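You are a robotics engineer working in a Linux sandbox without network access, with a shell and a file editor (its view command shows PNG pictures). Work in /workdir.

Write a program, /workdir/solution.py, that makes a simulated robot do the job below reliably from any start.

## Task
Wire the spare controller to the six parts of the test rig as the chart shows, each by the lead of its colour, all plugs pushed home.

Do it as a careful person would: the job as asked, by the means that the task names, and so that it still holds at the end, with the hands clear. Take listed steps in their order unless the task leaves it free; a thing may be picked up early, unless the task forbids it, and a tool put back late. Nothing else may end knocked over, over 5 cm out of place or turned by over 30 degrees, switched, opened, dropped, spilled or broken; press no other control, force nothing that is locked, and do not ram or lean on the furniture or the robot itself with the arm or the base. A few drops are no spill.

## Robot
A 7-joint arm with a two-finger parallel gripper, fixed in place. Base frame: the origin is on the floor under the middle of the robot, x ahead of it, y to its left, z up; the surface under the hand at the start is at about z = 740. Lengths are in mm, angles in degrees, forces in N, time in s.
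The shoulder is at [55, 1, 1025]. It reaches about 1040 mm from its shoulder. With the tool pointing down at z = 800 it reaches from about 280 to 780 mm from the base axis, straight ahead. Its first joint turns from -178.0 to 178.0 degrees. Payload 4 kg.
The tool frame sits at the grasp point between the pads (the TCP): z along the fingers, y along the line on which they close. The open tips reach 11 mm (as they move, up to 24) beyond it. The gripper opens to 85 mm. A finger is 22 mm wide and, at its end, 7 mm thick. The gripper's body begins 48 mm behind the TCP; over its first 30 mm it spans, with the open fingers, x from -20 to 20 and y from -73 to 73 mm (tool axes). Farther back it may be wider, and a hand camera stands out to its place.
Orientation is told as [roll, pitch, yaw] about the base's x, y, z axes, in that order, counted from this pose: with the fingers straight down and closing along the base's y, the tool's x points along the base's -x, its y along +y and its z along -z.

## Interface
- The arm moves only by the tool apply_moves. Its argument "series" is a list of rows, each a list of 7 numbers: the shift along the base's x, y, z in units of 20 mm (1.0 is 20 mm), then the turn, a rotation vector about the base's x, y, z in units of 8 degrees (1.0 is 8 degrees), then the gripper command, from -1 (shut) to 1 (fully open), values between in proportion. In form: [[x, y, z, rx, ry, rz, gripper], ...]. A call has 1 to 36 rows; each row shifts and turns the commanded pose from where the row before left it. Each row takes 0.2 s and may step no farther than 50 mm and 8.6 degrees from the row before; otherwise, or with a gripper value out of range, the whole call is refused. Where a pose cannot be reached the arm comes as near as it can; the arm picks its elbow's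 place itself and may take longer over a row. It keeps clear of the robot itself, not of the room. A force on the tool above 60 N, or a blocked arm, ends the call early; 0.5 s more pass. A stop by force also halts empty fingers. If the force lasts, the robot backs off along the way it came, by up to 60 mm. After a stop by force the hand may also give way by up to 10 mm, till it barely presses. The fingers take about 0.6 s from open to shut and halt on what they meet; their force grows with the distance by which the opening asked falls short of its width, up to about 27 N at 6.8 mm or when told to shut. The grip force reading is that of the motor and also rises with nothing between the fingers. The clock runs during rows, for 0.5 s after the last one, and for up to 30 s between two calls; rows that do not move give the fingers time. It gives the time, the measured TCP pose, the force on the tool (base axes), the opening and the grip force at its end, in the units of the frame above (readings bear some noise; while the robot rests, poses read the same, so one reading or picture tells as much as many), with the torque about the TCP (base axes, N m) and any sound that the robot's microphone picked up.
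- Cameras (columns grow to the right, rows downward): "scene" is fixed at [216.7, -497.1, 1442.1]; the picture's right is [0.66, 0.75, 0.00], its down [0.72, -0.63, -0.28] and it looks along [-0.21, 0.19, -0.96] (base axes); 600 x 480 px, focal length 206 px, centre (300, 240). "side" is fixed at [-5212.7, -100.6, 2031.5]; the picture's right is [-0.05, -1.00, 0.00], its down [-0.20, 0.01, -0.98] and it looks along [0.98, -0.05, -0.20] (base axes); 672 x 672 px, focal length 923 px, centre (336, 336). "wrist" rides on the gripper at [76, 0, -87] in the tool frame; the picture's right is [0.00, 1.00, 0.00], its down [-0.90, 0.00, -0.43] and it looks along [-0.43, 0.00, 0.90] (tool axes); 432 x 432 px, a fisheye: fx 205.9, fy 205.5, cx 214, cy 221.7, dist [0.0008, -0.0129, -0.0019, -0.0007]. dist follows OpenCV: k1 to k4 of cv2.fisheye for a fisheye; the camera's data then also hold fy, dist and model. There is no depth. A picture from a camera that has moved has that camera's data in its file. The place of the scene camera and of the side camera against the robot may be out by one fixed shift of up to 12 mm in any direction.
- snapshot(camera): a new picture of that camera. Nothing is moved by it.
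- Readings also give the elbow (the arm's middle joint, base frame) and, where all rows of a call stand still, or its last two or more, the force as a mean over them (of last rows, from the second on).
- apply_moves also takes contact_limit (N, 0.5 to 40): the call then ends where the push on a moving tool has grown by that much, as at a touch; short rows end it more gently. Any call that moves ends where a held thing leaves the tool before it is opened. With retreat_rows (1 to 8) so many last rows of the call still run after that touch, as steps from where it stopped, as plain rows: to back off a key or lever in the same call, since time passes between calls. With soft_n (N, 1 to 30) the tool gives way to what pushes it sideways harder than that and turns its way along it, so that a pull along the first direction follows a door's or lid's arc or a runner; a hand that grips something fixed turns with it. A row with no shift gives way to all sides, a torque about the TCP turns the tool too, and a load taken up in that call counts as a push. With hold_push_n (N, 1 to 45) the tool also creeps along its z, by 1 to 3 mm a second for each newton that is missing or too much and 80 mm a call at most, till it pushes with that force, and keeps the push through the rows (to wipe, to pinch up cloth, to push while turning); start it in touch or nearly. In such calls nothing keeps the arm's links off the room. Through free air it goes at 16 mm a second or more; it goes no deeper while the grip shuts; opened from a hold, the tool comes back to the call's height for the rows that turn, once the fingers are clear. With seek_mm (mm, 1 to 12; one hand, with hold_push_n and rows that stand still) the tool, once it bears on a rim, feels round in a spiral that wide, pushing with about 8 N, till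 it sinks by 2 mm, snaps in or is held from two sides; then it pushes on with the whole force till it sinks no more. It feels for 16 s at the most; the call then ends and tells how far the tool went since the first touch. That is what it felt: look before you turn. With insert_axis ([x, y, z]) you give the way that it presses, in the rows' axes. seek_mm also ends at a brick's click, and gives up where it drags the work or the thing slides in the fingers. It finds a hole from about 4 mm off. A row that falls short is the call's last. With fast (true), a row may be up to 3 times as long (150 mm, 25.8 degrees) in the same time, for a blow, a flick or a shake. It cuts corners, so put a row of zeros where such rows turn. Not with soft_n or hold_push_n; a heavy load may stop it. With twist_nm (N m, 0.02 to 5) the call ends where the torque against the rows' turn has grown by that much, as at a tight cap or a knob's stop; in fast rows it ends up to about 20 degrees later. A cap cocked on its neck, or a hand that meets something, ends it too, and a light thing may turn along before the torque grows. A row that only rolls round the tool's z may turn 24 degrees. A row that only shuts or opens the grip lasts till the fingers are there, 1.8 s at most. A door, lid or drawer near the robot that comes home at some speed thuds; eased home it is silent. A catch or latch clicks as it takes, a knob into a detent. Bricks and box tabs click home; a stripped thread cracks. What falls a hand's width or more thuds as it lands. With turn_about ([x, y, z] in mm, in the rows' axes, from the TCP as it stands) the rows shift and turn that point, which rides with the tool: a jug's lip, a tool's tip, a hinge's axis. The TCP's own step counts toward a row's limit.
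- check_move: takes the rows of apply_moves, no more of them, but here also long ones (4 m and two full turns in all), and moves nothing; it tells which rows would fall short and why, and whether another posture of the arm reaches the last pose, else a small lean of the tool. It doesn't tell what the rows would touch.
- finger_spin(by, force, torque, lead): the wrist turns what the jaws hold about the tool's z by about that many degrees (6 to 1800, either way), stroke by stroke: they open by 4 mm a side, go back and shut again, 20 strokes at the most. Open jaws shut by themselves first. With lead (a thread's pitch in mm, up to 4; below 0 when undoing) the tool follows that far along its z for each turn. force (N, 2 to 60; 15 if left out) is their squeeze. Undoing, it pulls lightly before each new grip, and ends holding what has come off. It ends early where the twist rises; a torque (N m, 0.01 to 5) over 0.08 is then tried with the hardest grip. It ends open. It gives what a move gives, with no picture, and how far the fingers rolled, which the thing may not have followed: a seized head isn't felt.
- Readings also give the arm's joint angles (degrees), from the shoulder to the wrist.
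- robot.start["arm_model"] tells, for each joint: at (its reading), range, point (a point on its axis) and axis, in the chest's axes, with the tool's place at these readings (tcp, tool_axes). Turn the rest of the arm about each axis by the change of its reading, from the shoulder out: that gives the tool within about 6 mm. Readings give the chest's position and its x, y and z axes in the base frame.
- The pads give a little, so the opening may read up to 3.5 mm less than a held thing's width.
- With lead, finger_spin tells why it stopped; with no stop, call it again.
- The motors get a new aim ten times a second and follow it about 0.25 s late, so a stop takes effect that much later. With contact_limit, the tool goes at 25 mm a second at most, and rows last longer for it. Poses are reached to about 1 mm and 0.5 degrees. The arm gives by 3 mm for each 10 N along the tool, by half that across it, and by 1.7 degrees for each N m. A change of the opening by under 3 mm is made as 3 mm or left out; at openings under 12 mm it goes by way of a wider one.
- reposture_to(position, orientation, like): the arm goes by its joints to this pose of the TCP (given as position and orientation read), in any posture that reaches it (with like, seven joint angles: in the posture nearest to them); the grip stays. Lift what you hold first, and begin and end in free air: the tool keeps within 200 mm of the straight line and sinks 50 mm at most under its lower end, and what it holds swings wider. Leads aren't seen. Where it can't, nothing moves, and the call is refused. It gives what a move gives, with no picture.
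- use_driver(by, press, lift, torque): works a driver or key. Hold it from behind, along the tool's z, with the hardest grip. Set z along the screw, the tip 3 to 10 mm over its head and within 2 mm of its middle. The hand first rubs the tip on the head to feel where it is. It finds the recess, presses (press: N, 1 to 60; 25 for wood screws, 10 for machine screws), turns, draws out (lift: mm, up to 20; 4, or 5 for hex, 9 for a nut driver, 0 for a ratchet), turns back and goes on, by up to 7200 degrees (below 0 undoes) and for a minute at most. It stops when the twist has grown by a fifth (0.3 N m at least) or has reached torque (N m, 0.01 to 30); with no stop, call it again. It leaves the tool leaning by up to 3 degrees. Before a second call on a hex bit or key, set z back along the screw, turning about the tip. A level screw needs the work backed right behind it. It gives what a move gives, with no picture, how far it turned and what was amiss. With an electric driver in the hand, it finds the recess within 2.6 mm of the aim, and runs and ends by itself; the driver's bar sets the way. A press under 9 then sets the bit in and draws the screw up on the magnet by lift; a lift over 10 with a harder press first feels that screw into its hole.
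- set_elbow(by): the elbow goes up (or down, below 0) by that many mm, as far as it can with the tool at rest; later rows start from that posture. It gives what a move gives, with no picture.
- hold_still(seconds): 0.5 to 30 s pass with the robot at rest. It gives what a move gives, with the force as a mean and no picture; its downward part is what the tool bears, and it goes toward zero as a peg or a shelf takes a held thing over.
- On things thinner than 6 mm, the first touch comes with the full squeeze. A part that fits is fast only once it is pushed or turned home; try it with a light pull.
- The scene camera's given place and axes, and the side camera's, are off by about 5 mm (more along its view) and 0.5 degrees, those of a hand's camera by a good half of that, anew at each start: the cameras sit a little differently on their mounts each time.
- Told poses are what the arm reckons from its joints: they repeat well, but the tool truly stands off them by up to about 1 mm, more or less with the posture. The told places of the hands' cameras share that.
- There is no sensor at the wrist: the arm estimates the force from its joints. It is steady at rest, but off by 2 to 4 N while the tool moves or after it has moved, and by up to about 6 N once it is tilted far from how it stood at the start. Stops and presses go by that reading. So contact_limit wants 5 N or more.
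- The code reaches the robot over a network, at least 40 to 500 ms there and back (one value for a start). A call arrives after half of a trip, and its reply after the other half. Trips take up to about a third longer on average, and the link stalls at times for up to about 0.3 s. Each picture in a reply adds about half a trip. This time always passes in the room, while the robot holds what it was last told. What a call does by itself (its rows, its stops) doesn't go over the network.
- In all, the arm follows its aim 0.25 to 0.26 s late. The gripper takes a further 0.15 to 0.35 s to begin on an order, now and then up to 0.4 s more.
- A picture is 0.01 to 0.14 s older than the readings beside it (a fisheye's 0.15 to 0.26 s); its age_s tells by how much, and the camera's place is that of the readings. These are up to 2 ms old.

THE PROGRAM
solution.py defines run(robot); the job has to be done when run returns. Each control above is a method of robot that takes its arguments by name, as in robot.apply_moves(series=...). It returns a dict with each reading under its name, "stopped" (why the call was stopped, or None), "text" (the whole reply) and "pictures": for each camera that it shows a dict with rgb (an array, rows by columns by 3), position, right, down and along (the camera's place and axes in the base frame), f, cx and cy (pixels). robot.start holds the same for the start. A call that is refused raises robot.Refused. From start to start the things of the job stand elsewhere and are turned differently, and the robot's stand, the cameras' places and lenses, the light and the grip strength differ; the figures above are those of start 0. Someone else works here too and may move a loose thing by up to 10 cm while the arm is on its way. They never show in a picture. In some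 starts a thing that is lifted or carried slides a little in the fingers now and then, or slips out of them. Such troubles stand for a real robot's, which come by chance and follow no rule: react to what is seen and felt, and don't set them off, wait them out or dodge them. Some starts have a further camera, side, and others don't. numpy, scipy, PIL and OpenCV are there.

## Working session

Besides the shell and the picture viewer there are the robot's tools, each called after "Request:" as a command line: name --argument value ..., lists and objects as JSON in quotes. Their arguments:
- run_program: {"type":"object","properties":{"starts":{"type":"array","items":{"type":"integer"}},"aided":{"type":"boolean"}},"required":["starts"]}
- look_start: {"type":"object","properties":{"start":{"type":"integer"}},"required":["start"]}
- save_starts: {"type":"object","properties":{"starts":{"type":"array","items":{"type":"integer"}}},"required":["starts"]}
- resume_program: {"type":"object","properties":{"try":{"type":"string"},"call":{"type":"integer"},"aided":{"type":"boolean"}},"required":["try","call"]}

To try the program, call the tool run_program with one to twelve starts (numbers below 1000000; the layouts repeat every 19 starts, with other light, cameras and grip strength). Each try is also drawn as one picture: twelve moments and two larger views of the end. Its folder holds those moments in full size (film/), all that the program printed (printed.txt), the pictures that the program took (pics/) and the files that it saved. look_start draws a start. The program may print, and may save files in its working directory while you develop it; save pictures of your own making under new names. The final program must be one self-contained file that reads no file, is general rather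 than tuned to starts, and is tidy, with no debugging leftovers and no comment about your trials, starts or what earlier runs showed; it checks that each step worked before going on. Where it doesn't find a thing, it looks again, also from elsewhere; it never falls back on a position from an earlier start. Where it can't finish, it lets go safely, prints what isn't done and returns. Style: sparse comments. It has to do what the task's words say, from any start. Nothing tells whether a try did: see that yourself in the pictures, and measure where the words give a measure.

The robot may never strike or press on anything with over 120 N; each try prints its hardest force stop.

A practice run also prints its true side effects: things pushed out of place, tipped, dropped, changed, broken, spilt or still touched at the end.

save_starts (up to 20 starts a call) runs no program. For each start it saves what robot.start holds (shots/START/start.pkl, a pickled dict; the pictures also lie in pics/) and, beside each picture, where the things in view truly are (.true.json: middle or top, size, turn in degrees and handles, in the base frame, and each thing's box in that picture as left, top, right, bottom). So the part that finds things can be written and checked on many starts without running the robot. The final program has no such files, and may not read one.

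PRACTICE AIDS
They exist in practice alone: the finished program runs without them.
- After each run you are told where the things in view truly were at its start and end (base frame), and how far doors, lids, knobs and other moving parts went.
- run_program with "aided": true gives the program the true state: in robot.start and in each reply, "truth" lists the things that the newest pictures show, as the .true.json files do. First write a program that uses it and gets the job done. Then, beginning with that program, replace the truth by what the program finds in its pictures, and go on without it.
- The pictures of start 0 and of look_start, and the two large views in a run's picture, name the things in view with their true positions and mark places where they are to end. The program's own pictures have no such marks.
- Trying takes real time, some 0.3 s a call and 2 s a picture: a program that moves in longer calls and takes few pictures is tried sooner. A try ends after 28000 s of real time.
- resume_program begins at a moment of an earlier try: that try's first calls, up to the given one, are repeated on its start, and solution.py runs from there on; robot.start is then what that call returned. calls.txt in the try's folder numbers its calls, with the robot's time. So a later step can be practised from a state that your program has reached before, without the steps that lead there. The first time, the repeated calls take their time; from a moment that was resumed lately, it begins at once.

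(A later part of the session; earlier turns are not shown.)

```bash
cd /workdir && ls && wc -l src/*.py && cat src/00_head.py src/10_arm.py src/20_view.py
```

```text
__pycache__
bak
build.sh
cnt.txt
dev.py
ds.py
geo.py
ih.py
kin.py
lib0.py
mont.py
pics
pv.py
res.py
rigfit.py
runs
shots
show.py
sm.py
solution.py
src
start0
sub.py
sv.py
t1.py
t10.py
t11.py
t12.py
t13.py
t14.py
t15.py
t16.py
t17.py
t18.py
t19.py
t2.py
t20.py
t3.py
t4.py
t5.py
t6.py
t7.py
t8.py
t9.py
v
  137 src/00_head.py
  245 src/10_arm.py
   86 src/20_view.py
  150 src/30_rig.py
  131 src/40_leads.py
  156 src/50_hand.py
  141 src/60_drag.py
  158 src/90_run.py
 1204 total
"""Wire the spare controller to the six parts of the test rig, using the hand camera.

Once the rig is found, everything is worked out in its frame: the origin is on the bench under the
middle of the row of sockets, x points into the sockets, y to their left and z up.
"""
import time
from collections import Counter, namedtuple
from functools import cached_property
from itertools import product

import cv2
import numpy as np
from scipy import ndimage
from scipy.optimize import least_squares
from scipy.sparse.csgraph import dijkstra
from scipy.spatial.transform import Rotation
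from scipy.special import expit

BENCH_Z = 740.0
UP = np.array([0.0, 0.0, 1.0])

# The chart: lead, controller port, part.
CHART = {
    "blue": ("port 1", "fan"),
    "red": ("port 2", "battery"),
    "orange": ("port 3", "igniter"),
    "yellow": ("port 4", "auger"),
    "green": ("port 5", "pit sensor"),
    "white": ("port 6", "meat probe"),
}
HUES = {"red": 3, "orange": 26, "yellow": 49, "green": 137, "blue": 221}

# The rig: sockets along y, and its blocks as (front x, half width, top z).
SOCKETS = {
    "battery": 367, "fan": 277, "igniter": 187,
    "port 1": 110, "port 2": 66, "port 3": 22, "port 4": -22, "port 5": -66, "port 6": -110,
    "pit sensor": -187, "auger": -277, "meat probe": -367,
}
SOCKET_Z = 45.0
BENCH_EDGE, BENCH_END = -314.0, 615.0
BLOCKS = [(-6, 435, 15), (0, 407, 84), (0, 139, 112), (45, 400, 175), (85, 200, 600)]

# Leads and plugs.
BODY, THICK, RELIEF = 26.0, 12.0, 12.0
PIN = {"blue": 10.0, "red": 10.0, "orange": 10.0, "yellow": 10.0, "green": 14.0, "white": 14.0}
CORD, CORD_Z = 505.0, 2.0
MISFIT = 0.15
LINK_SPAN = 300.0
NEAR_RIG = -62.0
OCTAGON = np.array([(a * s, b * t) for a, b in ((1, 0.6), (0.6, 1)) for s in (-1, 1) for t in (-1, 1)])
PLUG_SOLIDS = [np.array([(x, *corner * size) for x, size in ends for corner in OCTAGON])
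               for ends in (((BODY / 2, THICK / 2), (-BODY / 2, THICK / 2)), ((-BODY / 2, 3.8), (-BODY / 2 - RELIEF - 3, 2.0)))]

# The hand, in its tool frame.
DOWN = np.diag([-1.0, 1.0, -1.0])
CAMERA_AT = np.array([76.6, 0.0, -87.6])
CAMERA_AXES = Rotation.from_euler("zy", [90, -25.5], degrees=True).as_matrix()
TIP, PAD = 24.3, 11.0
HEEL = np.array([PAD, 0.0, TIP])
TILT = 15.0
PLUG_OPENING, CORD_OPENING = 22.0, 16.0
SWIVEL = 60.0
HOVER, TRAVEL = 55.0, 110.0

Pose = namedtuple("Pose", "at yaw tilt roll")


class Stuck(Exception):
    """A step could not be carried out."""


class Blocked(Stuck):
    """A plug can't be taken where it lies."""


def heading(yaw):
    return np.array([np.cos(np.radians(yaw)), np.sin(np.radians(yaw)), 0.0])


def bearing(vector):
    return np.degrees(np.arctan2(vector[1], vector[0]))


def wrap(angle):
    return (angle + 180) % 360 - 180


def turn(yaw, pitch=0.0, roll=0.0):
    """Axes of something that points along yaw, nose up by pitch, rolled about its length."""
    return Rotation.from_euler("yxz", [-pitch, roll, yaw], degrees=True).as_matrix()


def axes(pose):
    return turn(pose.yaw, pose.tilt, pose.roll) @ DOWN


def pose_with(point, at, yaw=0.0, tilt=TILT, roll=0.0):
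    """The pose that puts a point of the hand at a place."""
    return Pose(np.asarray(at, float) - turn(yaw, tilt, roll) @ DOWN @ point, yaw, tilt, roll)


def shifted(pose, by):
    return pose._replace(at=pose.at + by)


def above(pose, by=HOVER):
    return shifted(pose, by * UP)


def withdrawn(pose, by):
    return shifted(pose, -by * axes(pose)[:, 2])


def line(start, end, step=40.0):
    """Poses from start (left out) to end, close enough together to be one row each."""
    swing = np.abs(np.subtract(end[1:], start[1:]))
    count = max(1, int(np.ceil(max(np.linalg.norm(end.at - start.at) / step,
                                   np.hypot(swing[0] + 0.5 * swing[2], swing[1:].sum()) / 7.5))))
    return [Pose(*(a + (b - a) * k / count for a, b in zip(start, end))) for k in range(1, count + 1)]


class Frame:
    """An upright frame on the bench."""

    def __init__(self, x=0.0, y=0.0, yaw=0.0):
        self.origin, self.yaw, self.axes = np.array([x, y, BENCH_Z]), yaw, turn(yaw)

    def to_base(self, point):
        return self.origin + np.asarray(point) @ self.axes.T

    def from_base(self, point):
        return (np.asarray(point) - self.origin) @ self.axes

    def moved(self, x, y, yaw):
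        return Frame(*self.to_base([x, y, 0.0])[:2], self.yaw + yaw)


class Kinematics:
    """The arm's joints, in the base frame.

    With its camera toward the robot, the hand is near the end of the last joint. So the arm works
    with the wrist flipped and the elbow swung out to the left, which leaves room to turn both ways.
    """

    def __init__(self, start):
        model, chest = start["arm_model"], np.array(start["chest position"])
        self.rest = np.array(model["at"])
        self.points = np.array(model["point"]) + chest
        self.lines = np.array(model["axis"]) / np.linalg.norm(model["axis"], axis=1)[:, None]
        self.tcp, self.tool = np.array(model["tcp"]) + chest, np.array(model["tool_axes"]).T
        self.wrist = self.tool.T @ (self.points[5] - self.tcp)
        self.shoulder = np.array([*self.points[0, :2], self.points[1, 2]])

    def forward(self, joints):
        turns = Rotation.from_rotvec(self.lines * np.radians(joints - self.rest)[:, None]).as_matrix()
        spin, shift, points, lines = np.eye(3), np.zeros(3), [], []
        for point, axis, own in zip(self.points, self.lines, turns):
            points.append(spin @ point + shift)
            lines.append(spin @ axis)
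            shift, spin = shift + spin @ (point - own @ point), spin @ own
        return spin @ self.tcp + shift, spin @ self.tool, np.array(points), np.array(lines)

    def _left_and_up(self, wrist):
        out = (wrist - self.shoulder) / np.linalg.norm(wrist - self.shoulder)
        left = np.cross(UP, out) / np.hypot(*out[:2])
        return left, np.cross(out, left)

    def swivel(self, joints):
        points = self.forward(joints)[2]
        left, up = self._left_and_up(points[5])
        return bearing([(points[3] - self.shoulder) @ up, (points[3] - self.shoulder) @ left])

    def solve(self, at, tool, joints, swivel=None):
        """Joints for a pose, by least motion or with the elbow at a given swivel; None if there are none."""
        joints = np.array(joints, float)
        for _ in range(40):
            tcp, spin, points, lines = self.forward(joints)
            miss = np.r_[(at - tcp) / 300, Rotation.from_matrix(tool @ spin.T).as_rotvec()]
            slope = np.vstack([np.cross(lines, tcp - points).T / 300, lines.T])
            if swivel is not None:
                left, up = self._left_and_up(at + tool @ self.wrist)
                across = heading(swivel)[0] * left - heading(swivel)[1] * up
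                miss = np.r_[miss, across @ (self.shoulder - points[3]) / 1000]
                slope = np.vstack([slope, np.r_[np.cross(lines[:3], points[3] - points[:3]) @ across / 1000, np.zeros(4)]])
            if np.abs(miss).max() < 5e-4:
                return joints
            change = slope.T @ np.linalg.solve(slope @ slope.T + 1e-5 * np.eye(len(miss)), miss)
            joints += np.degrees(change) * min(1.0, 0.35 / np.abs(change).max())
        return None

    def posture(self, at, tool, yaw, swivel=SWIVEL):
        """The working posture for a pose, whose yaw counts whole turns; None if it is out of reach."""
        out = at + tool @ self.wrist - self.shoulder
        reach = np.linalg.norm(out)
        if not 255 < reach < 722 or np.hypot(*out[:2]) < 170:
            return None
        bend = np.interp(reach, [250, 400, 600, 730], [144, 115, 72, 15])
        guess = [bearing(out) + bend * 0.33, 60, 75, bend, 110, -65, yaw - bearing(out) + 60]
        joints = self.solve(at, tool, guess, swivel)
        return joints if joints is not None and self.roomy(joints) else None

    @staticmethod
    def roomy(joints):
        return bool(np.all(joints > [-165, 5, 15, 10, 30, -112, -168]) and np.all(joints < [165, 115, 165, 143, 168, -18, 168]))


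def hand_outline(width):
    """Points on the outside of the hand, in its tool frame."""
    half = width / 2
    fingers = [(PAD, half + 7, TIP), (PAD, half + 14, 8), (14, half + 30, -15), (14, 52 + half / 2, -35),
               (14, 63 + half / 4, -52), (14, 63 + half / 4, -72), (20, half + 18, -15), (20, 45, -78), (38, 25, -85)]
    corners = [(sx * x, sy * y, z) for x, y, z in fingers for sx in (-1, 1) for sy in (-1, 1)]
    corners += [(x, sy * 20, z) for x, z in ((62, -78), (96, -92), (102, -122), (-70, -95)) for sy in (-1, 1)]
    return np.array(corners, float)


def clear_of_rig(pose, width, margin=3.0):
    x, y, z = (pose.at + hand_outline(width) @ axes(pose).T).T
    return not any(np.any((x > front - margin) & (np.abs(y) < half + margin) & (z < top + margin))
                   for front, half, top in BLOCKS)


class Arm:
    """Moves the hand and takes its pictures, in the frame self.frame."""

    def __init__(self, robot):
        self.robot, self.reading = robot, robot.start
        self.kin = Kinematics(robot.start)
        self.frame, self.mount = Frame(), np.zeros(6)
        self.width, self.sounds = 85.0, []
        self.pose = Pose(np.zeros(3), 0.0, 0.0, 0.0)
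        self._note(robot.start)

    def _place(self, at, tool):
        pitch, roll, yaw = Rotation.from_matrix(tool @ DOWN).as_euler("yxz", degrees=True)
        return Pose(at, self.pose.yaw + wrap(yaw - self.pose.yaw), -pitch, roll)

    def _note(self, reading):
        """Take in a reply. The turn that was asked is kept where the noisier reading agrees with it."""
        self.reading = reading
        tool = self.frame.axes.T @ Rotation.from_euler("xyz", reading["orientation"], degrees=True).as_matrix() @ DOWN
        told = self._place(self.frame.from_base(reading["position"]), tool)
        agrees = np.abs(np.subtract(told[1:], self.pose[1:])).max() < 0.8
        self.pose = self.pose._replace(at=told.at) if agrees else told
        if reading.get("heard"):
            self.sounds.append(str(reading["heard"]))
        return reading

    def use_frame(self, frame):
        self.pose = self.pose._replace(yaw=self.pose.yaw + self.frame.yaw - frame.yaw)
        self.frame = frame
        self._note(dict(self.reading, heard=None))

    @property
    def force(self):
        return np.array(self.reading["force"]) @ self.frame.axes

    @property
    def holding(self):
        return self.width == 0 and self.reading["grip_width"] > THICK / 2

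    def heard(self, sound):
        return any(sound in heard for heard in self.sounds)

    @property
    def joints(self):
        return np.array(self.reading["joint angles"], float)

    @property
    def shoulder(self):
        return self.frame.from_base(self.kin.shoulder)

    def _in_base(self, pose):
        return self.frame.to_base(pose.at), self.frame.axes @ axes(pose)

    def posture(self, pose):
        return self.kin.posture(*self._in_base(pose), pose.yaw + self.frame.yaw)

    def reaches(self, *poses):
        return all(self.posture(pose) is not None for pose in poses)

    def look(self):
        """A picture from the hand. The camera's place is also the best measure of the hand's pose."""
        time.sleep(0.45)  # pictures lag behind, so the arm has to be at rest for a while
        picture = self.robot.snapshot(camera="wrist")["pictures"]["wrist"]
        view = View(picture, self.frame, self.mount)
        self.pose = self._place(view.hand_at, view.hand_axes)
        return view

    def run(self, poses, **limits):
        """One row for each pose. Returns whether all of them were run."""
        for first in range(0, len(poses), 36):
            rows, last = [], self.pose
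            for pose in poses[first:first + 36]:
                spin = Rotation.from_matrix(axes(pose) @ axes(last).T).as_rotvec(degrees=True)
                rows.append([*map(float, self.frame.axes @ (pose.at - last.at) / 20),
                             *map(float, self.frame.axes @ spin / 8), self.width / 42.5 - 1])
                last = pose
            reading = self.robot.apply_moves(series=rows, **limits)
            short = reading["stopped"] or any("out of reach" in key for key in reading)
            at = self.frame.from_base(reading["position"])
            self.pose = min(poses[first:first + 36], key=lambda pose: np.linalg.norm(pose.at - at)) if short else last
            self._note(reading)
            if short:
                return False
        return True

    def shift(self, by, step=20.0, **limits):
        return self.run(line(self.pose, shifted(self.pose, by), step), **limits)

    def grip(self, width):
        """Set the opening, and give back the one that the fingers reach."""
        self.width = width
        self.run([self.pose] * 3)
        return self.reading["grip_width"]

    def raise_elbow(self, by):
        self._note(self.robot.set_elbow(by=float(by)))

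    def settle_elbow(self):
        wanted = self.kin.solve(*self._in_base(self.pose), self.joints, SWIVEL)
        if wanted is not None:
            rise = self.kin.forward(wanted)[2][3, 2] - self.kin.forward(self.joints)[2][3, 2]
            if abs(rise) > 8:
                self.raise_elbow(rise)

    def move(self, *goals, step=40.0, **limits):
        """Go through the goals in straight lines, putting the elbow back whenever it would stray."""
        poses = [pose for a, b in zip((self.pose,) + goals, goals) if a is not b for pose in line(a, b, step)]
        while poses:
            joints, count = self.joints, 0
            for pose in poses:
                joints = self.kin.solve(*self._in_base(pose), joints)
                strays = joints is None or not self.kin.roomy(joints) or abs(self.kin.swivel(joints) - SWIVEL) > 20
                if strays and count:
                    break
                if strays:
                    self.settle_elbow()
                    joints = self.joints
                count += 1
            if not self.run(poses[:count], **limits):
                raise Stuck("the arm stopped short")
            poses = poses[count:]
            if poses:
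                self.settle_elbow()
                poses = line(self.pose, poses[0], 45) + poses[1:]

    def fits(self, *poses):
        return all(clear_of_rig(pose, self.width) for pose in poses) and self.reaches(*poses)

    def _raised(self, pose, height):
        levels = (above(pose, rise) for rise in np.arange(height - pose.at[2], 0, -15))
        return next((level for level in levels if self.reaches(level)), pose)

    def travel(self, goal, height):
        """Rise to a height, cross over and come down on the goal."""
        start, end = self._raised(self.pose, height), self._raised(goal, height)
        y, yaw = (start.at[1] + end.at[1]) / 2, (start.yaw + end.yaw) / 2
        bypasses = [[Pose(np.array([x, y, height]), yaw, tilt, 0.0)] for x in (-140, -110, -200) for tilt in (TILT, 0.0, -TILT)]
        for bypass in [[]] + bypasses:
            corners = [start, *bypass, end]
            if self.fits(*[pose for a, b in zip(corners, corners[1:]) for pose in line(a, b, 60)][1:-1]):
                return self.move(*corners, goal)
        raise Stuck("no way was found for the hand")

    def take_posture(self, pose):
        """Go by the joints into the working posture. Returns whether that could be done."""
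        joints = self.posture(pose)
        if joints is None:
            return False
        at, tool = self._in_base(pose)
        try:
            reading = self.robot.reposture_to(
                position=at.tolist(), like=joints.tolist(),
                orientation=Rotation.from_matrix(tool @ DOWN).as_euler("xyz", degrees=True).tolist())
        except self.robot.Refused:
            return False
        self.pose = pose
        self._note(reading)
        return self.kin.roomy(self.joints)


class View:
    """A fisheye picture of the hand camera, placed in a frame and corrected for the camera's mount."""

    def __init__(self, picture, frame, mount):
        self.picture, self.rgb = picture, np.asarray(picture["rgb"], np.float32)
        told = Rotation.from_matrix(np.array([picture[key] for key in ("right", "down", "along")]).T).as_matrix()
        told, at = frame.axes.T @ told, frame.from_base(picture["position"])
        self.hand_axes = told @ CAMERA_AXES.T
        self.hand_at = at - self.hand_axes @ CAMERA_AT
        self.at = at + told @ mount[:3]
        self.axes = told @ Rotation.from_rotvec(mount[3:], degrees=True).as_matrix()
        self.focal = np.array([picture["f"], picture["fy"]])
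        self.centre = np.array([picture["cx"], picture["cy"]])

    def _bent(self, angle):
        return angle * np.polyval([*self.picture["dist"][::-1], 1.0], angle ** 2)

    def project(self, points):
        local = (np.asarray(points, float) - self.at) @ self.axes
        radius = np.hypot(local[..., 0], local[..., 1]) + 1e-9
        bent = self._bent(np.minimum(np.arctan2(radius, local[..., 2]), 1.5))
        return self.centre + self.focal * local[..., :2] * (bent / radius)[..., None]

    def on_plane(self, pixels, axis, level):
        """Where the pixels' rays meet the plane on which one coordinate has a given value."""
        flat = (np.asarray(pixels, float) - self.centre) / self.focal
        radius, table = np.linalg.norm(flat, axis=-1, keepdims=True) + 1e-9, np.linspace(0, 1.5, 300)
        angle = np.interp(radius, self._bent(table), table)
        rays = np.concatenate([flat / radius * np.sin(angle), np.cos(angle)], axis=-1) @ self.axes.T
        reach = (level - self.at[axis]) / (rays[..., axis, None] + 1e-12)
        return self.at + rays * np.where(reach > 0, reach, 1e6)

    def sample(self, points, image=None):
        pixels = self.project(points).astype(np.float32)
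        image = self.rgb if image is None else np.asarray(image, np.float32)
        return cv2.remap(image, pixels[..., 0], pixels[..., 1], cv2.INTER_LINEAR)

    @cached_property
    def pixels(self):
        return np.dstack(np.meshgrid(*map(np.arange, self.rgb.shape[1::-1]))).astype(float)

    @cached_property
    def open(self):
        """The pixels that neither the hand nor the lens's rim hides."""
        return (np.linalg.norm(self.pixels - self.centre, axis=2) < 208) & (self.pixels[..., 1] < self.centre[1] + 12)

    @cached_property
    def bench(self):
        """The pixels that look onto the bench in front of the rig."""
        x, y, _ = self.on_plane(self.pixels, 2, 0.0).transpose(2, 0, 1)
        return self.open & (x > BENCH_EDGE) & (x < BLOCKS[0][0] - 3) & (np.abs(y) < BENCH_END)

    @cached_property
    def tints(self):
        """For each lead, how fully each pixel shows its colour, from 0 to 1."""
        rgb = self.rgb / np.median(self.rgb[self.bench if self.bench.sum() > 500 else self.open], axis=0)
        hue, chroma = hue_and_chroma(rgb)
        purity = chroma / np.maximum(rgb.max(axis=2), 0.5)
        nearest = np.argmin([np.abs(wrap(hue - own)) for own in HUES.values()], axis=0)
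        tints = {colour: np.clip((purity - 0.1) / 0.48, 0, 1) * (nearest == index) * (np.abs(wrap(hue - own)) < 35)
                 for index, (colour, own) in enumerate(HUES.items())}
        grey = rgb.mean(axis=2)
        bare = np.float32(self.bench & (purity < 0.17) & (grey < 1.5)) + 1e-4
        around = cv2.blur(np.minimum(grey, 1.5) * bare, (61, 61)) / cv2.blur(bare, (61, 61))
        ground = cv2.medianBlur(np.uint8(np.clip(np.where(bare > 0.5, grey, around) * 100, 10, 255)), 51) / 100
        tints["white"] = np.clip((grey / ground - 1.1) / 0.4, 0, 1) * (purity < 0.17)
        return tints

    def others(self, colour):
        return np.max([tint for name, tint in self.tints.items() if name != colour], axis=0)


def grid(xs, ys, z):
    x, y = np.meshgrid(xs, ys, indexing="ij")
    return np.dstack([x, y, np.full(x.shape, float(z))])


def disc(size):
    return cv2.getStructuringElement(cv2.MORPH_ELLIPSE, (size, size))


def hue_and_chroma(rgb):
    hsv = cv2.cvtColor(np.ascontiguousarray(rgb, np.float32), cv2.COLOR_RGB2HSV)
    return hsv[..., 0], hsv[..., 1] * hsv[..., 2]
```

```bash
cd /workdir && cat src/50_hand.py
```

```text
Hold = namedtuple("Hold", "colour nose tilt grasp")


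def astride(heel, yaw, tilt, roll, floor, opening):
    """The pose with the fingertips' rear corners on either side of a point, the lower one at a given height."""
    rise = (floor - heel[2] + (opening / 2 + 7) * abs(heading(roll)[1])) / heading(roll)[0]
    return pose_with(HEEL, heel + turn(yaw, 0, roll) @ UP * rise, yaw, tilt, roll)


def workable(arm, poses, opening, margin=3.0):
    """The first of the poses that the hand can take and come down on, with the whole turns that this needs."""
    for pose in poses:
        if clear_of_rig(pose, opening, margin):
            for yaw in sorted((wrap(pose.yaw) + turns for turns in (-360, 0, 360) if abs(wrap(pose.yaw) + turns) < 250), key=abs):
                if arm.reaches(pose._replace(yaw=yaw), above(pose._replace(yaw=yaw))):
                    return pose._replace(yaw=yaw)
    return None


def plug_grasp(arm, plug, shallow=False, margin=3.0):
    """A pose for taking a plug so that it can be plugged in. A shallow one stays above cords lying beside it."""
    back, floor, tilt = (3.0, 4.5, 10.0) if shallow else (0.0, 1.2, TILT)
    heel = plug.point(-BODY / 2 - back)
    floor = max(floor + heel[2] - THICK / 2, 1.0)
    rolls = (0.0,) if shallow else (0.0, -5.0, 5.0, -9.0, 9.0)
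    return workable(arm, (astride(heel, plug.yaw, tilt + plug.pitch, roll, floor, PLUG_OPENING) for roll in rolls), PLUG_OPENING, margin)


def in_the_way(views, plug, pose, lowest):
    """How many mm^3 of the fingers' way, above a height, no view shows to be free of leads."""
    x, y, z = np.meshgrid(np.arange(-12, 13, 2.0), np.arange(-31, 32, 2.0), TIP - np.arange(0, 28, 2.0))
    swept = (np.abs(y) > THICK / 2) & (np.abs(y) < PLUG_OPENING / 2 + 8 + 0.4 * (TIP - z))
    points = pose.at + np.column_stack([x[swept], y[swept], z[swept]]) @ axes(pose).T
    points = points[points[:, 2] > lowest][:, None]
    unsure, cluttered = [], []
    for view in views:
        own, other = view.sample(points, view.tints[plug.colour]) > 0.5, view.sample(points, view.others(plug.colour)) > 0.5
        hidden = (view.sample(points, view.bench) < 0.5) | (plug.outside(view, view.project(points)) < 2)
        unsure.append(own | other | hidden)
        cluttered.append((own | other) & ~hidden)
    return 8 * int((np.all(unsure, axis=0) & np.any(cluttered, axis=0)).sum())


def look_closely(arm, plug, pose):
    """Views of a plug from both sides and from above its grasp, and the plug as they show it."""
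    hover, views = above(pose), []
    sides = [next((side for side in (shifted(hover, heading(pose.yaw + 90) * sign * far) for far in (65, 35)) if arm.fits(side)), None)
             for sign in (-1, 1)]
    sides = sorted((side for side in sides if side), key=lambda side: np.linalg.norm(side.at - arm.pose.at))
    for station in sides + [hover]:
        arm.travel(station, hover.at[2] if views else TRAVEL)
        views.append(arm.look())
    return views, *min((fit_plug(views, plug._replace(yaw=plug.yaw + flip), bool(sides)) for flip in (0, 180)), key=lambda fit: fit[1])


def pinch(arm, start, pose, thickness):
    """Come down from a start onto a pose and shut the fingers on something of a given thickness."""
    arm.move(start)
    if not arm.run(line(arm.pose, pose, 4), contact_limit=14) and arm.pose.at[2] > pose.at[2] + 2.5:
        log("landed", arm.pose.at - pose.at, arm.force)
        raise Blocked("the fingers came down on something")
    width = arm.grip(0.0)
    log("pinch", width, arm.reading["gripper_force"], arm.pose.at - pose.at, arm.force)
    if not thickness - 3 < width < thickness + 2.4:
        raise Blocked(f"the fingers shut to {width} mm")


def let_go(arm):
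    arm.grip(PLUG_OPENING)
    arm.run(line(arm.pose, withdrawn(arm.pose, 45)))


def take_plug(arm, plug, clutter):
    """Take a plug by its body, if no more than so many mm^3 of cord are in the fingers' way."""
    arm.width = PLUG_OPENING
    views, plug, misfit = look_closely(arm, plug, plug_grasp(arm, plug))
    log("close", plug, misfit)
    if misfit > MISFIT:
        raise Blocked("the plug is not to be seen there")
    if plug.at[2] < THICK / 2 + 2 and -4 < plug.pitch < 7:
        plug, _ = fit_plug(views, Plug(plug.colour, np.array([*plug.at[:2], THICK / 2]), plug.yaw, 0.0))
    for shallow in (False, True):
        pose = plug_grasp(arm, plug, shallow, margin=1.0)
        log("way", shallow, pose and in_the_way(views, plug, pose, 14 if shallow else 0))
        if pose and in_the_way(views, plug, pose, 14 if shallow else 0) < (4 * clutter if shallow else clutter):
            break
    else:
        raise Blocked("there is no room for the fingers")
    arm.move(above(pose))
    pinch(arm, above(pose, 16), pose, THICK)
    view = arm.look()
    nose = (plug.point(BODY / 2) - view.hand_at) @ view.hand_axes
    log("nose", nose, arm.pose)
    return Hold(plug.colour, nose * [1, 0, 1], arm.pose.tilt - plug.pitch, arm.pose)


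def put_back(arm, hold):
    if arm.holding:
        arm.shift([min(0.0, -70 - arm.pose.at[0]), 0, 10])
        arm.travel(above(hold.grasp, 5), TRAVEL)


def push(arm, far):
    """Push toward the rig. Returns whether a plug was heard to snap home."""
    arm.sounds.clear()
    arm.shift([far, 0, 0], step=2, contact_limit=22)
    return arm.heard("snap")


def feel_in(arm):
    """Feel for the hole and push on with a yielding hand, which also frees a plug that has jammed askew."""
    arm.run([arm.pose] * 4, hold_push_n=26, seek_mm=5, insert_axis=arm.frame.axes[:, 0].tolist())
    log("seek", arm.pose, arm.reading["stopped"], arm.sounds)
    return arm.heard("snap")


def facing(arm, nose, tilt, place):
    """A pose in which a plug in the hand points into the rig with its nose at a place, rolled if that helps to reach."""
    poses = [pose_with(nose, place, 0.0, tilt, roll) for roll in np.arange(0.0, 37, 6)]
    return next((pose for pose in poses if arm.reaches(shifted(pose, [15, 0, 0]), shifted(pose, [-70, 0, 25]))), poses[-1])


def plug_in(arm, hold, socket):
    """Carry the plug in the hand to a socket and push it home."""
    pin, hole = PIN[hold.colour], np.array([0.0, SOCKETS[socket], SOCKET_Z])
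    home = facing(arm, hold.nose, hold.tilt, hole)
    arm.move(shifted(arm.pose, -20 * heading(arm.pose.yaw) + 6 * UP))
    arm.travel(shifted(home, [-pin - 90, 0, 20]), home.at[2] + 25)
    arm.look()
    arm.move(shifted(home, [-pin - 35, 0, 12]), shifted(home, [-pin - 14, 0, 0]))
    view = arm.look()
    pixel = find_hole(view, socket, 3.5, rim=4.8)
    log("hole", socket, home.roll, None if pixel is None else view.on_plane(pixel, 0, 0.0) - hole)
    if pixel is not None:
        home = shifted(home, view.on_plane(pixel, 0, 0.0) - hole)
    arm.move(shifted(home, [-pin - 5, 0, 0]))
    arm.look()
    if not arm.holding:
        raise Stuck("the plug slipped out")
    snapped = push(arm, pin + 22)
    log("push", arm.pose.at - home.at, arm.force, arm.sounds)
    if not (snapped or arm.holding and feel_in(arm)):
        arm.shift([-pin - 15, 0, 0], step=6)
        raise Stuck("the plug would not go in")


def press_home(arm, socket):
    """Take hold of the plug in a socket and push it. Returns whether it had come loose."""
    pose = facing(arm, HEEL + [-BODY, 0, 4], TILT, np.array([-3.0, SOCKETS[socket], SOCKET_Z]))
    arm.width = PLUG_OPENING
    arm.travel(withdrawn(pose, 35), withdrawn(pose, 45).at[2])
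    arm.look()
    pinch(arm, withdrawn(pose, 16), pose, THICK)
    snapped = push(arm, 20)
    log("press", arm.pose.at[0] - pose.at[0], arm.force, arm.sounds)
    return snapped
```

```bash
cd /workdir && cat src/60_drag.py src/90_run.py
```

```text
class Spot(namedtuple("Spot", "x y z yaw thickness")):
    """A place on a lead at which it can be pinched."""

    @property
    def at(self):
        return np.array(self[:3])

    @property
    def opening(self):
        return PLUG_OPENING if self.thickness == THICK else CORD_OPENING


def crowding(bench, colour, spot):
    """How many mm^2 of other cord lie under the fingers when they stand astride a spot."""
    along, across = np.meshgrid(np.arange(-13.0, 14), np.arange(-spot.opening / 2 - 9, spot.opening / 2 + 10))
    points = spot.at + along[..., None] * heading(spot.yaw) + across[..., None] * heading(spot.yaw + 90)
    own = bench.value(bench.masks[colour], points) & (np.abs(across) > spot.thickness / 2 + 5)
    return int((own | bench.value(bench.others(colour), points)).sum())


def cord_pinches(bench, colour, track):
    """Straight places of a cord, as (index in its track, direction toward the track's start)."""
    for index in range(4, len(track) - 4, 2):
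        ahead, here, behind = track[index - 3], track[index], track[index + 3]
        if abs(wrap(bearing(ahead - here) - bearing(here - behind))) < 25 and bench.value(bench.masks[colour], track[index - 2:index + 3]).all():
            yield index, bearing(ahead - behind)


def pinch_pose(arm, spot):
    rolls = (0.0, -8.0, 8.0, -14.0, 14.0, -20.0, 20.0)[:7 if spot.thickness == THICK else 3]
    return workable(arm, (astride(spot.at - PAD * heading(way), way, 0.0, roll, 0.3, spot.opening)
                          for roll in rolls for way in (spot.yaw, spot.yaw + 180)), spot.opening)


def lead_pinches(bench, end):
    """Places to pinch a lead at, none of them before it has left the fenced area."""
    fenced = np.flatnonzero(bench.value(end.fence, end.track))
    first = fenced[-1] + 3 if len(fenced) else 0
    unseen = 0 if end.plug else np.clip(CORD - 4 * len(end.track), 0, 100)
    if end.plug and not first:
        yield Spot(*end.plug.at, end.plug.yaw, THICK), 0.0, end.plug.yaw
    for index, yaw in cord_pinches(bench, end.colour, end.track):
        if index >= first:
            at = end.track[index]
            yield Spot(*at, yaw, 2 * CORD_Z), 4.0 * index + BODY / 2 + RELIEF + unseen, bearing(end.track[0] - at)


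def plan_drag(arm, bench, end):
    """Where to pinch a lead and where to pull it, so that its loose plug comes to lie free and within reach; or None."""
    room = ndimage.distance_transform_edt(~bench.others(end.colour))
    depth = ndimage.distance_transform_edt(cv2.dilate(end.fence, disc(41)))
    pull, bend = (values.ravel() for values in np.meshgrid(np.arange(60.0, 330, 20), np.arange(-90.0, 91, 15)))
    options = []
    for spot, behind, yaw in lead_pinches(bench, end):
        swing = bend - 2 * np.degrees(np.arctan(np.tan(np.radians(bend / 2)) * np.exp(-pull / max(behind, 70))))
        hand = spot.at - pull[:, None] * np.array([heading(yaw + angle) for angle in bend])
        plug = hand + behind * np.array([heading(yaw + angle) for angle in swing])
        cost = 4.0 * crowding(bench, end.colour, spot) + 0.4 * behind + 0.15 * pull + 5 * np.maximum(0, 32 - bench.value(room, plug))
        cost += 2 * np.maximum(0, plug[:, 0] + 110) + 2 * np.maximum(0, -230 - plug[:, 0]) + np.maximum(0, np.abs(plug[:, 1]) - 330)
        cost += 0.12 * np.abs(plug[:, 1] - SOCKETS[end.socket]) + 30 * np.sqrt(bench.value(depth, plug))
        cost += sum(150 * np.exp(-np.linalg.norm(spot.at - place) / 30) for place in end.tried)
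        allowed = (hand[:, 0] < -75) & (hand[:, 0] > -260) & (plug[:, 0] > -280) & (np.abs(hand[:, 1]) < 450)
        allowed &= bench.value(end.fence, hand) == 0
        if end.anchor is not None:
            reach = max(CORD - behind - 40, np.linalg.norm(spot.at - end.anchor) - 20)
            allowed &= np.linalg.norm(hand - end.anchor, axis=1) < reach
        for index in [index for index in np.argsort(cost) if allowed[index]][:12]:
            left = Plug(end.colour, np.array([*plug[index, :2], THICK / 2]), yaw + swing[index], 0.0)
            options.append((cost[index], spot, hand[index], swing[index], left))
    poses = {}
    for cost, spot, hand, swing, left in sorted(options, key=lambda option: option[0]):
        if spot not in poses:
            poses[spot] = pinch_pose(arm, spot)
        if poses[spot] and plug_grasp(arm, left):
            goal = Pose(np.array([*hand[:2], TIP + 5]), poses[spot].yaw + swing, 0.0, 0.0)
            if arm.fits(goal):
                log("drag plan", round(cost), np.array(spot), poses[spot], goal, left.at)
                return spot, poses[spot], goal
    return None


def recentre(view, colour, at, yaw):
    """The point and direction of a cord near where it is expected."""
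    along = np.arange(-12.0, 13, 2)[:, None]
    guesses = [(at + aside * heading(yaw + 90), yaw + swing) for aside in np.arange(-12.0, 13) for swing in range(-20, 21, 5)]
    tint = cv2.GaussianBlur(np.float32(view.tints[colour]), (0, 0), 1.2)
    match = view.sample(np.array([point + along * heading(way) for point, way in guesses]), tint).mean(axis=1)
    if match.max() < 0.4:
        raise Stuck("the cord is not to be seen there")
    return guesses[match.argmax()]


def drag(arm, end, spot, start, goal):
    end.tried.append(spot.at)
    arm.width = spot.opening
    arm.travel(above(start), TRAVEL)
    view = arm.look()
    if spot.thickness == THICK:
        plug, misfit = fit_plug([view], end.plug)
        if misfit > 2 * MISFIT:
            raise Stuck("the plug is not to be seen there")
        found, way = plug.at, plug.yaw
    else:
        found, way = recentre(view, end.colour, spot.at, spot.yaw)
    start = shifted(start, (found - spot.at) * [1, 1, 0])._replace(yaw=start.yaw + wrap(way - spot.yaw))
    log("drag at", found - spot.at, wrap(way - spot.yaw))
    if not clear_of_rig(start, arm.width, 0.0):
        raise Stuck("the lead lies too near the rig")
    pinch(arm, above(start, 16), start, spot.thickness)
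    steps = line(start, goal, np.linalg.norm(goal.at - start.at) / 6)
    lifts = np.interp(np.arange(1, len(steps) + 1) / len(steps), [0, 0.25, 0.6, 1], [15, 35, 35, 0])
    path = [above(start, 15)] + [above(step, lift) for step, lift in zip(steps, lifts)]
    if not all(clear_of_rig(pose, 0.0, 0.0) for pose in path):
        raise Stuck("the rig is in the way")
    arm.move(*path, step=25, contact_limit=12)


def rake(arm, bench, end):
    """Draw a cord that lies too near the rig for a pinch away from it, with the heel of the shut fingers."""
    def cost(index):
        at = end.track[index]
        lane = bench.value(bench.others(end.colour), grid(np.arange(-85, -10), at[1] + np.arange(-14, 15), 0))
        return 0.3 * lane.sum() + 2 * abs(index - 10) + sum(150 * np.exp(-np.linalg.norm(at - place) / 30) for place in end.tried)

    arm.width = 0.0
    for index in sorted((index for index in np.flatnonzero(end.track[:, 0] > NEAR_RIG) if index > 4), key=cost):
        x, y, _ = end.track[index]
        for tilt in (40.0, 30.0, 20.0):
            start = pose_with(HEEL, [min(x + 9, BLOCKS[0][0] - 1.5 - 2 * PAD * heading(tilt)[0]), y, -1.0], 0.0, tilt)
            if arm.reaches(above(start), start, shifted(start, [-60, 0, 0])):
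                log("rake", end.track[index], start)
                end.tried.append(end.track[index])
                arm.travel(above(start), TRAVEL)
                arm.look()
                arm.move(above(start, 16))
                arm.run(line(arm.pose, start, 3), contact_limit=7)
                log("down", arm.pose.at - start.at, arm.force)
                arm.shift([-60, 0, 0], step=10, contact_limit=16)
                log("raked", arm.pose.at - start.at, arm.force)
                return arm.shift([0, 0, 20])
    raise Stuck("the lead can't be pinched anywhere")
End = namedtuple("End", "colour socket plug track anchor fence tried")


def log(*things):
    np.set_printoptions(precision=1, suppress=True, linewidth=200)
    with open("log.txt", "a") as file:
        print("  ", *(round(float(t), 2) if isinstance(t, (float, np.floating)) else
                      [round(float(x), 1) if isinstance(x, (float, np.floating)) else str(x) for x in t] if isinstance(t, tuple) else t for t in things), file=file)


def survey(arm, aside):
    """Map the bench from three places, which are shifted aside by so many mm."""
    views = []
    for y in sorted((-300, 0, 310), reverse=bool(arm.pose.at[1] > 0)):
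        poses = (pose_with(CAMERA_AT, [-205, y + aside - 280 * np.tan(np.radians(roll)), 280], 0.0, 10.0, roll)
                 for roll in np.sign(y) * np.arange(0.0, 49, 8))
        pose = next((pose for pose in poses if arm.reaches(pose)), None)
        if pose:
            arm.travel(pose, TRAVEL)
            views.append(arm.look())
    return Bench(views)


def middle(colour):
    return np.mean([SOCKETS[socket] for socket in CHART[colour]])


class Wiring:
    """The job: which plugs are in, and what to do next.

    The leads are finished one by one, from the rig outward, so that the cords don't weave together.
    """

    def __init__(self, arm):
        self.arm, self.filled, self.checked, self.idle = arm, set(), set(), 0
        self.tried, self.blocked, self.setbacks = {colour: [] for colour in CHART}, [], Counter()

    def open_sockets(self, colour):
        return sorted(set(CHART[colour]) - self.filled, key=SOCKETS.get)

    def fence(self, bench, colour, track):
        """The area in and behind those finished loops at the far end of the rig from under which a plug has to be drawn.

        Lifted there, it would hook its cord round such a loop, and the two cords are too short for that.
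        """
        fence = np.zeros(bench.count.shape, np.uint8)
        for other in CHART:
            if not self.open_sockets(other) and abs(middle(other) - middle(colour)) > LINK_SPAN and self.setbacks[colour] < 8:
                side = int(np.sign(middle(other)))
                loop = bench.hull([*bench.cord_points(other), *((0, SOCKETS[socket]) for socket in CHART[other])])
                behind = np.maximum.accumulate(loop[:, ::side], axis=1)[:, ::side] | (side * (bench.cells[..., 1] - middle(other)) > 0)
                behind = cv2.dilate(behind, disc(21))
                if bench.value(behind, track[0]) and bench.value(cv2.erode(loop, disc(7)), track).any():
                    fence |= behind
        return fence

    def loose_ends(self, bench, colour):
        sockets, points = self.open_sockets(colour), bench.cord_points(colour)
        if not sockets or not len(points):
            return []
        anchors = [np.array([-BODY - RELIEF, SOCKETS[socket], SOCKET_Z]) for socket in CHART[colour] if socket in self.filled]
        plugs = bench.plugs(colour, len(sockets))
        tails = [plug.point(-BODY / 2 - RELIEF) for plug in plugs] + anchors
        while len(tails) < 2:
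            tails.insert(len(plugs), trace(points, tails[0] if tails else points[0])[-1])
        ends = []
        for socket, index in zip(sockets, sorted(range(len(sockets)), key=lambda index: tails[index][1])):
            plug, track = plugs[index] if index < len(plugs) else None, trace(points, tails[index], tails[1 - index])
            fence = self.fence(bench, colour, np.vstack([plug.at, track]) if plug else track)
            ends.append(End(colour, socket, plug, track, anchors[0] if anchors else None, fence, self.tried[colour]))
        return ends

    def takeable(self, end):
        return bool(end.plug and not end.fence.any() and plug_grasp(self.arm, end.plug)
                    and not any(colour == end.colour and np.linalg.norm(at - end.plug.at) < 12 for colour, at in self.blocked))

    def rank(self, bench, end):
        """A lead that is begun comes first, then those near the rig and on top. The end for the controller goes first."""
        loose = [colour for colour in CHART if colour != end.colour and self.open_sockets(colour)]
        cost = -end.track[:, 0].mean() + 30 * min(bench.crossings(end.track, loose), 2)
        cost += 40 * max(0, self.setbacks[end.colour] - 4) - 250 * (end.anchor is not None)
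        return cost + 4 * (not self.takeable(end)) + 2 * (not end.socket.startswith("port"))

    def connect(self, end):
        try:
            hold = take_plug(self.arm, end.plug, 60 * max(1, self.setbacks[end.colour] - 2))
        except Blocked:
            self.blocked.append((end.colour, end.plug.at))
            raise
        try:
            plug_in(self.arm, hold, end.socket)
        except Stuck as trouble:
            log("carry failed", trouble, self.arm.reading["stopped"], self.arm.reading["grip_width"], self.arm.pose)
            put_back(self.arm, hold)
            raise
        self.filled.add(end.socket)
        self.checked.add(end.socket)
        self.setbacks[end.colour] = self.idle = 0
        self.tried[end.colour].clear()

    def uncover(self, bench, end):
        self.blocked = [(colour, at) for colour, at in self.blocked if colour != end.colour]
        plan = plan_drag(self.arm, bench, end)
        if plan and not (end.track[:25, 0].min() > NEAR_RIG and self.setbacks[end.colour] % 3 == 0):
            drag(self.arm, end, *plan)
        else:
            rake(self.arm, bench, end)

    def wire(self):
        bench = survey(self.arm, (0, 50, -50)[self.idle % 3])
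        self.idle += 1
        ends = [end for colour in CHART for end in self.loose_ends(bench, colour)]
        if not ends:
            raise Stuck("no loose lead is in sight")
        end = min(ends, key=lambda end: self.rank(bench, end))
        log("\nT", self.arm.reading["time_s"], end.colour, end.socket, end.plug, self.takeable(end), "fenced" * bool(end.fence.any()), "hidden", [e.colour for e in ends if not e.plug])
        self.setbacks[end.colour] += 1
        self.checked.clear()
        if self.takeable(end):
            self.connect(end)
        else:
            self.uncover(bench, end)

    def check(self):
        """Make sure of a plug that another cord may have pulled at since it was pushed home."""
        socket = min(self.filled - self.checked, key=lambda socket: abs(SOCKETS[socket] - self.arm.pose.at[1]))
        log("\nT", self.arm.reading["time_s"], "check", socket)
        self.checked.add(socket)
        try:
            if press_home(self.arm, socket) or self.arm.heard("pop"):
                self.checked = {socket}
        except Blocked:
            if self.arm.reading["grip_width"] < THICK / 2:
                self.filled.remove(socket)
                self.checked.clear()
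            raise

    def carry_out(self):
        for _ in range(90):
            if len(self.checked) == len(SOCKETS) or self.arm.reading["time_s"] > 1800:
                break
            try:
                if len(self.filled) < len(SOCKETS):
                    self.wire()
                else:
                    self.check()
            except (Stuck, self.arm.robot.Refused) as trouble:
                log("TROUBLE", trouble, self.arm.reading["stopped"], self.arm.sounds)
            let_go(self.arm)


def run(robot):
    arm = Arm(robot)
    locate_rig(arm)
    job = Wiring(arm)
    job.carry_out()
    survey(arm, 0)
    print("not done:", sorted(set(SOCKETS) - job.checked))
```

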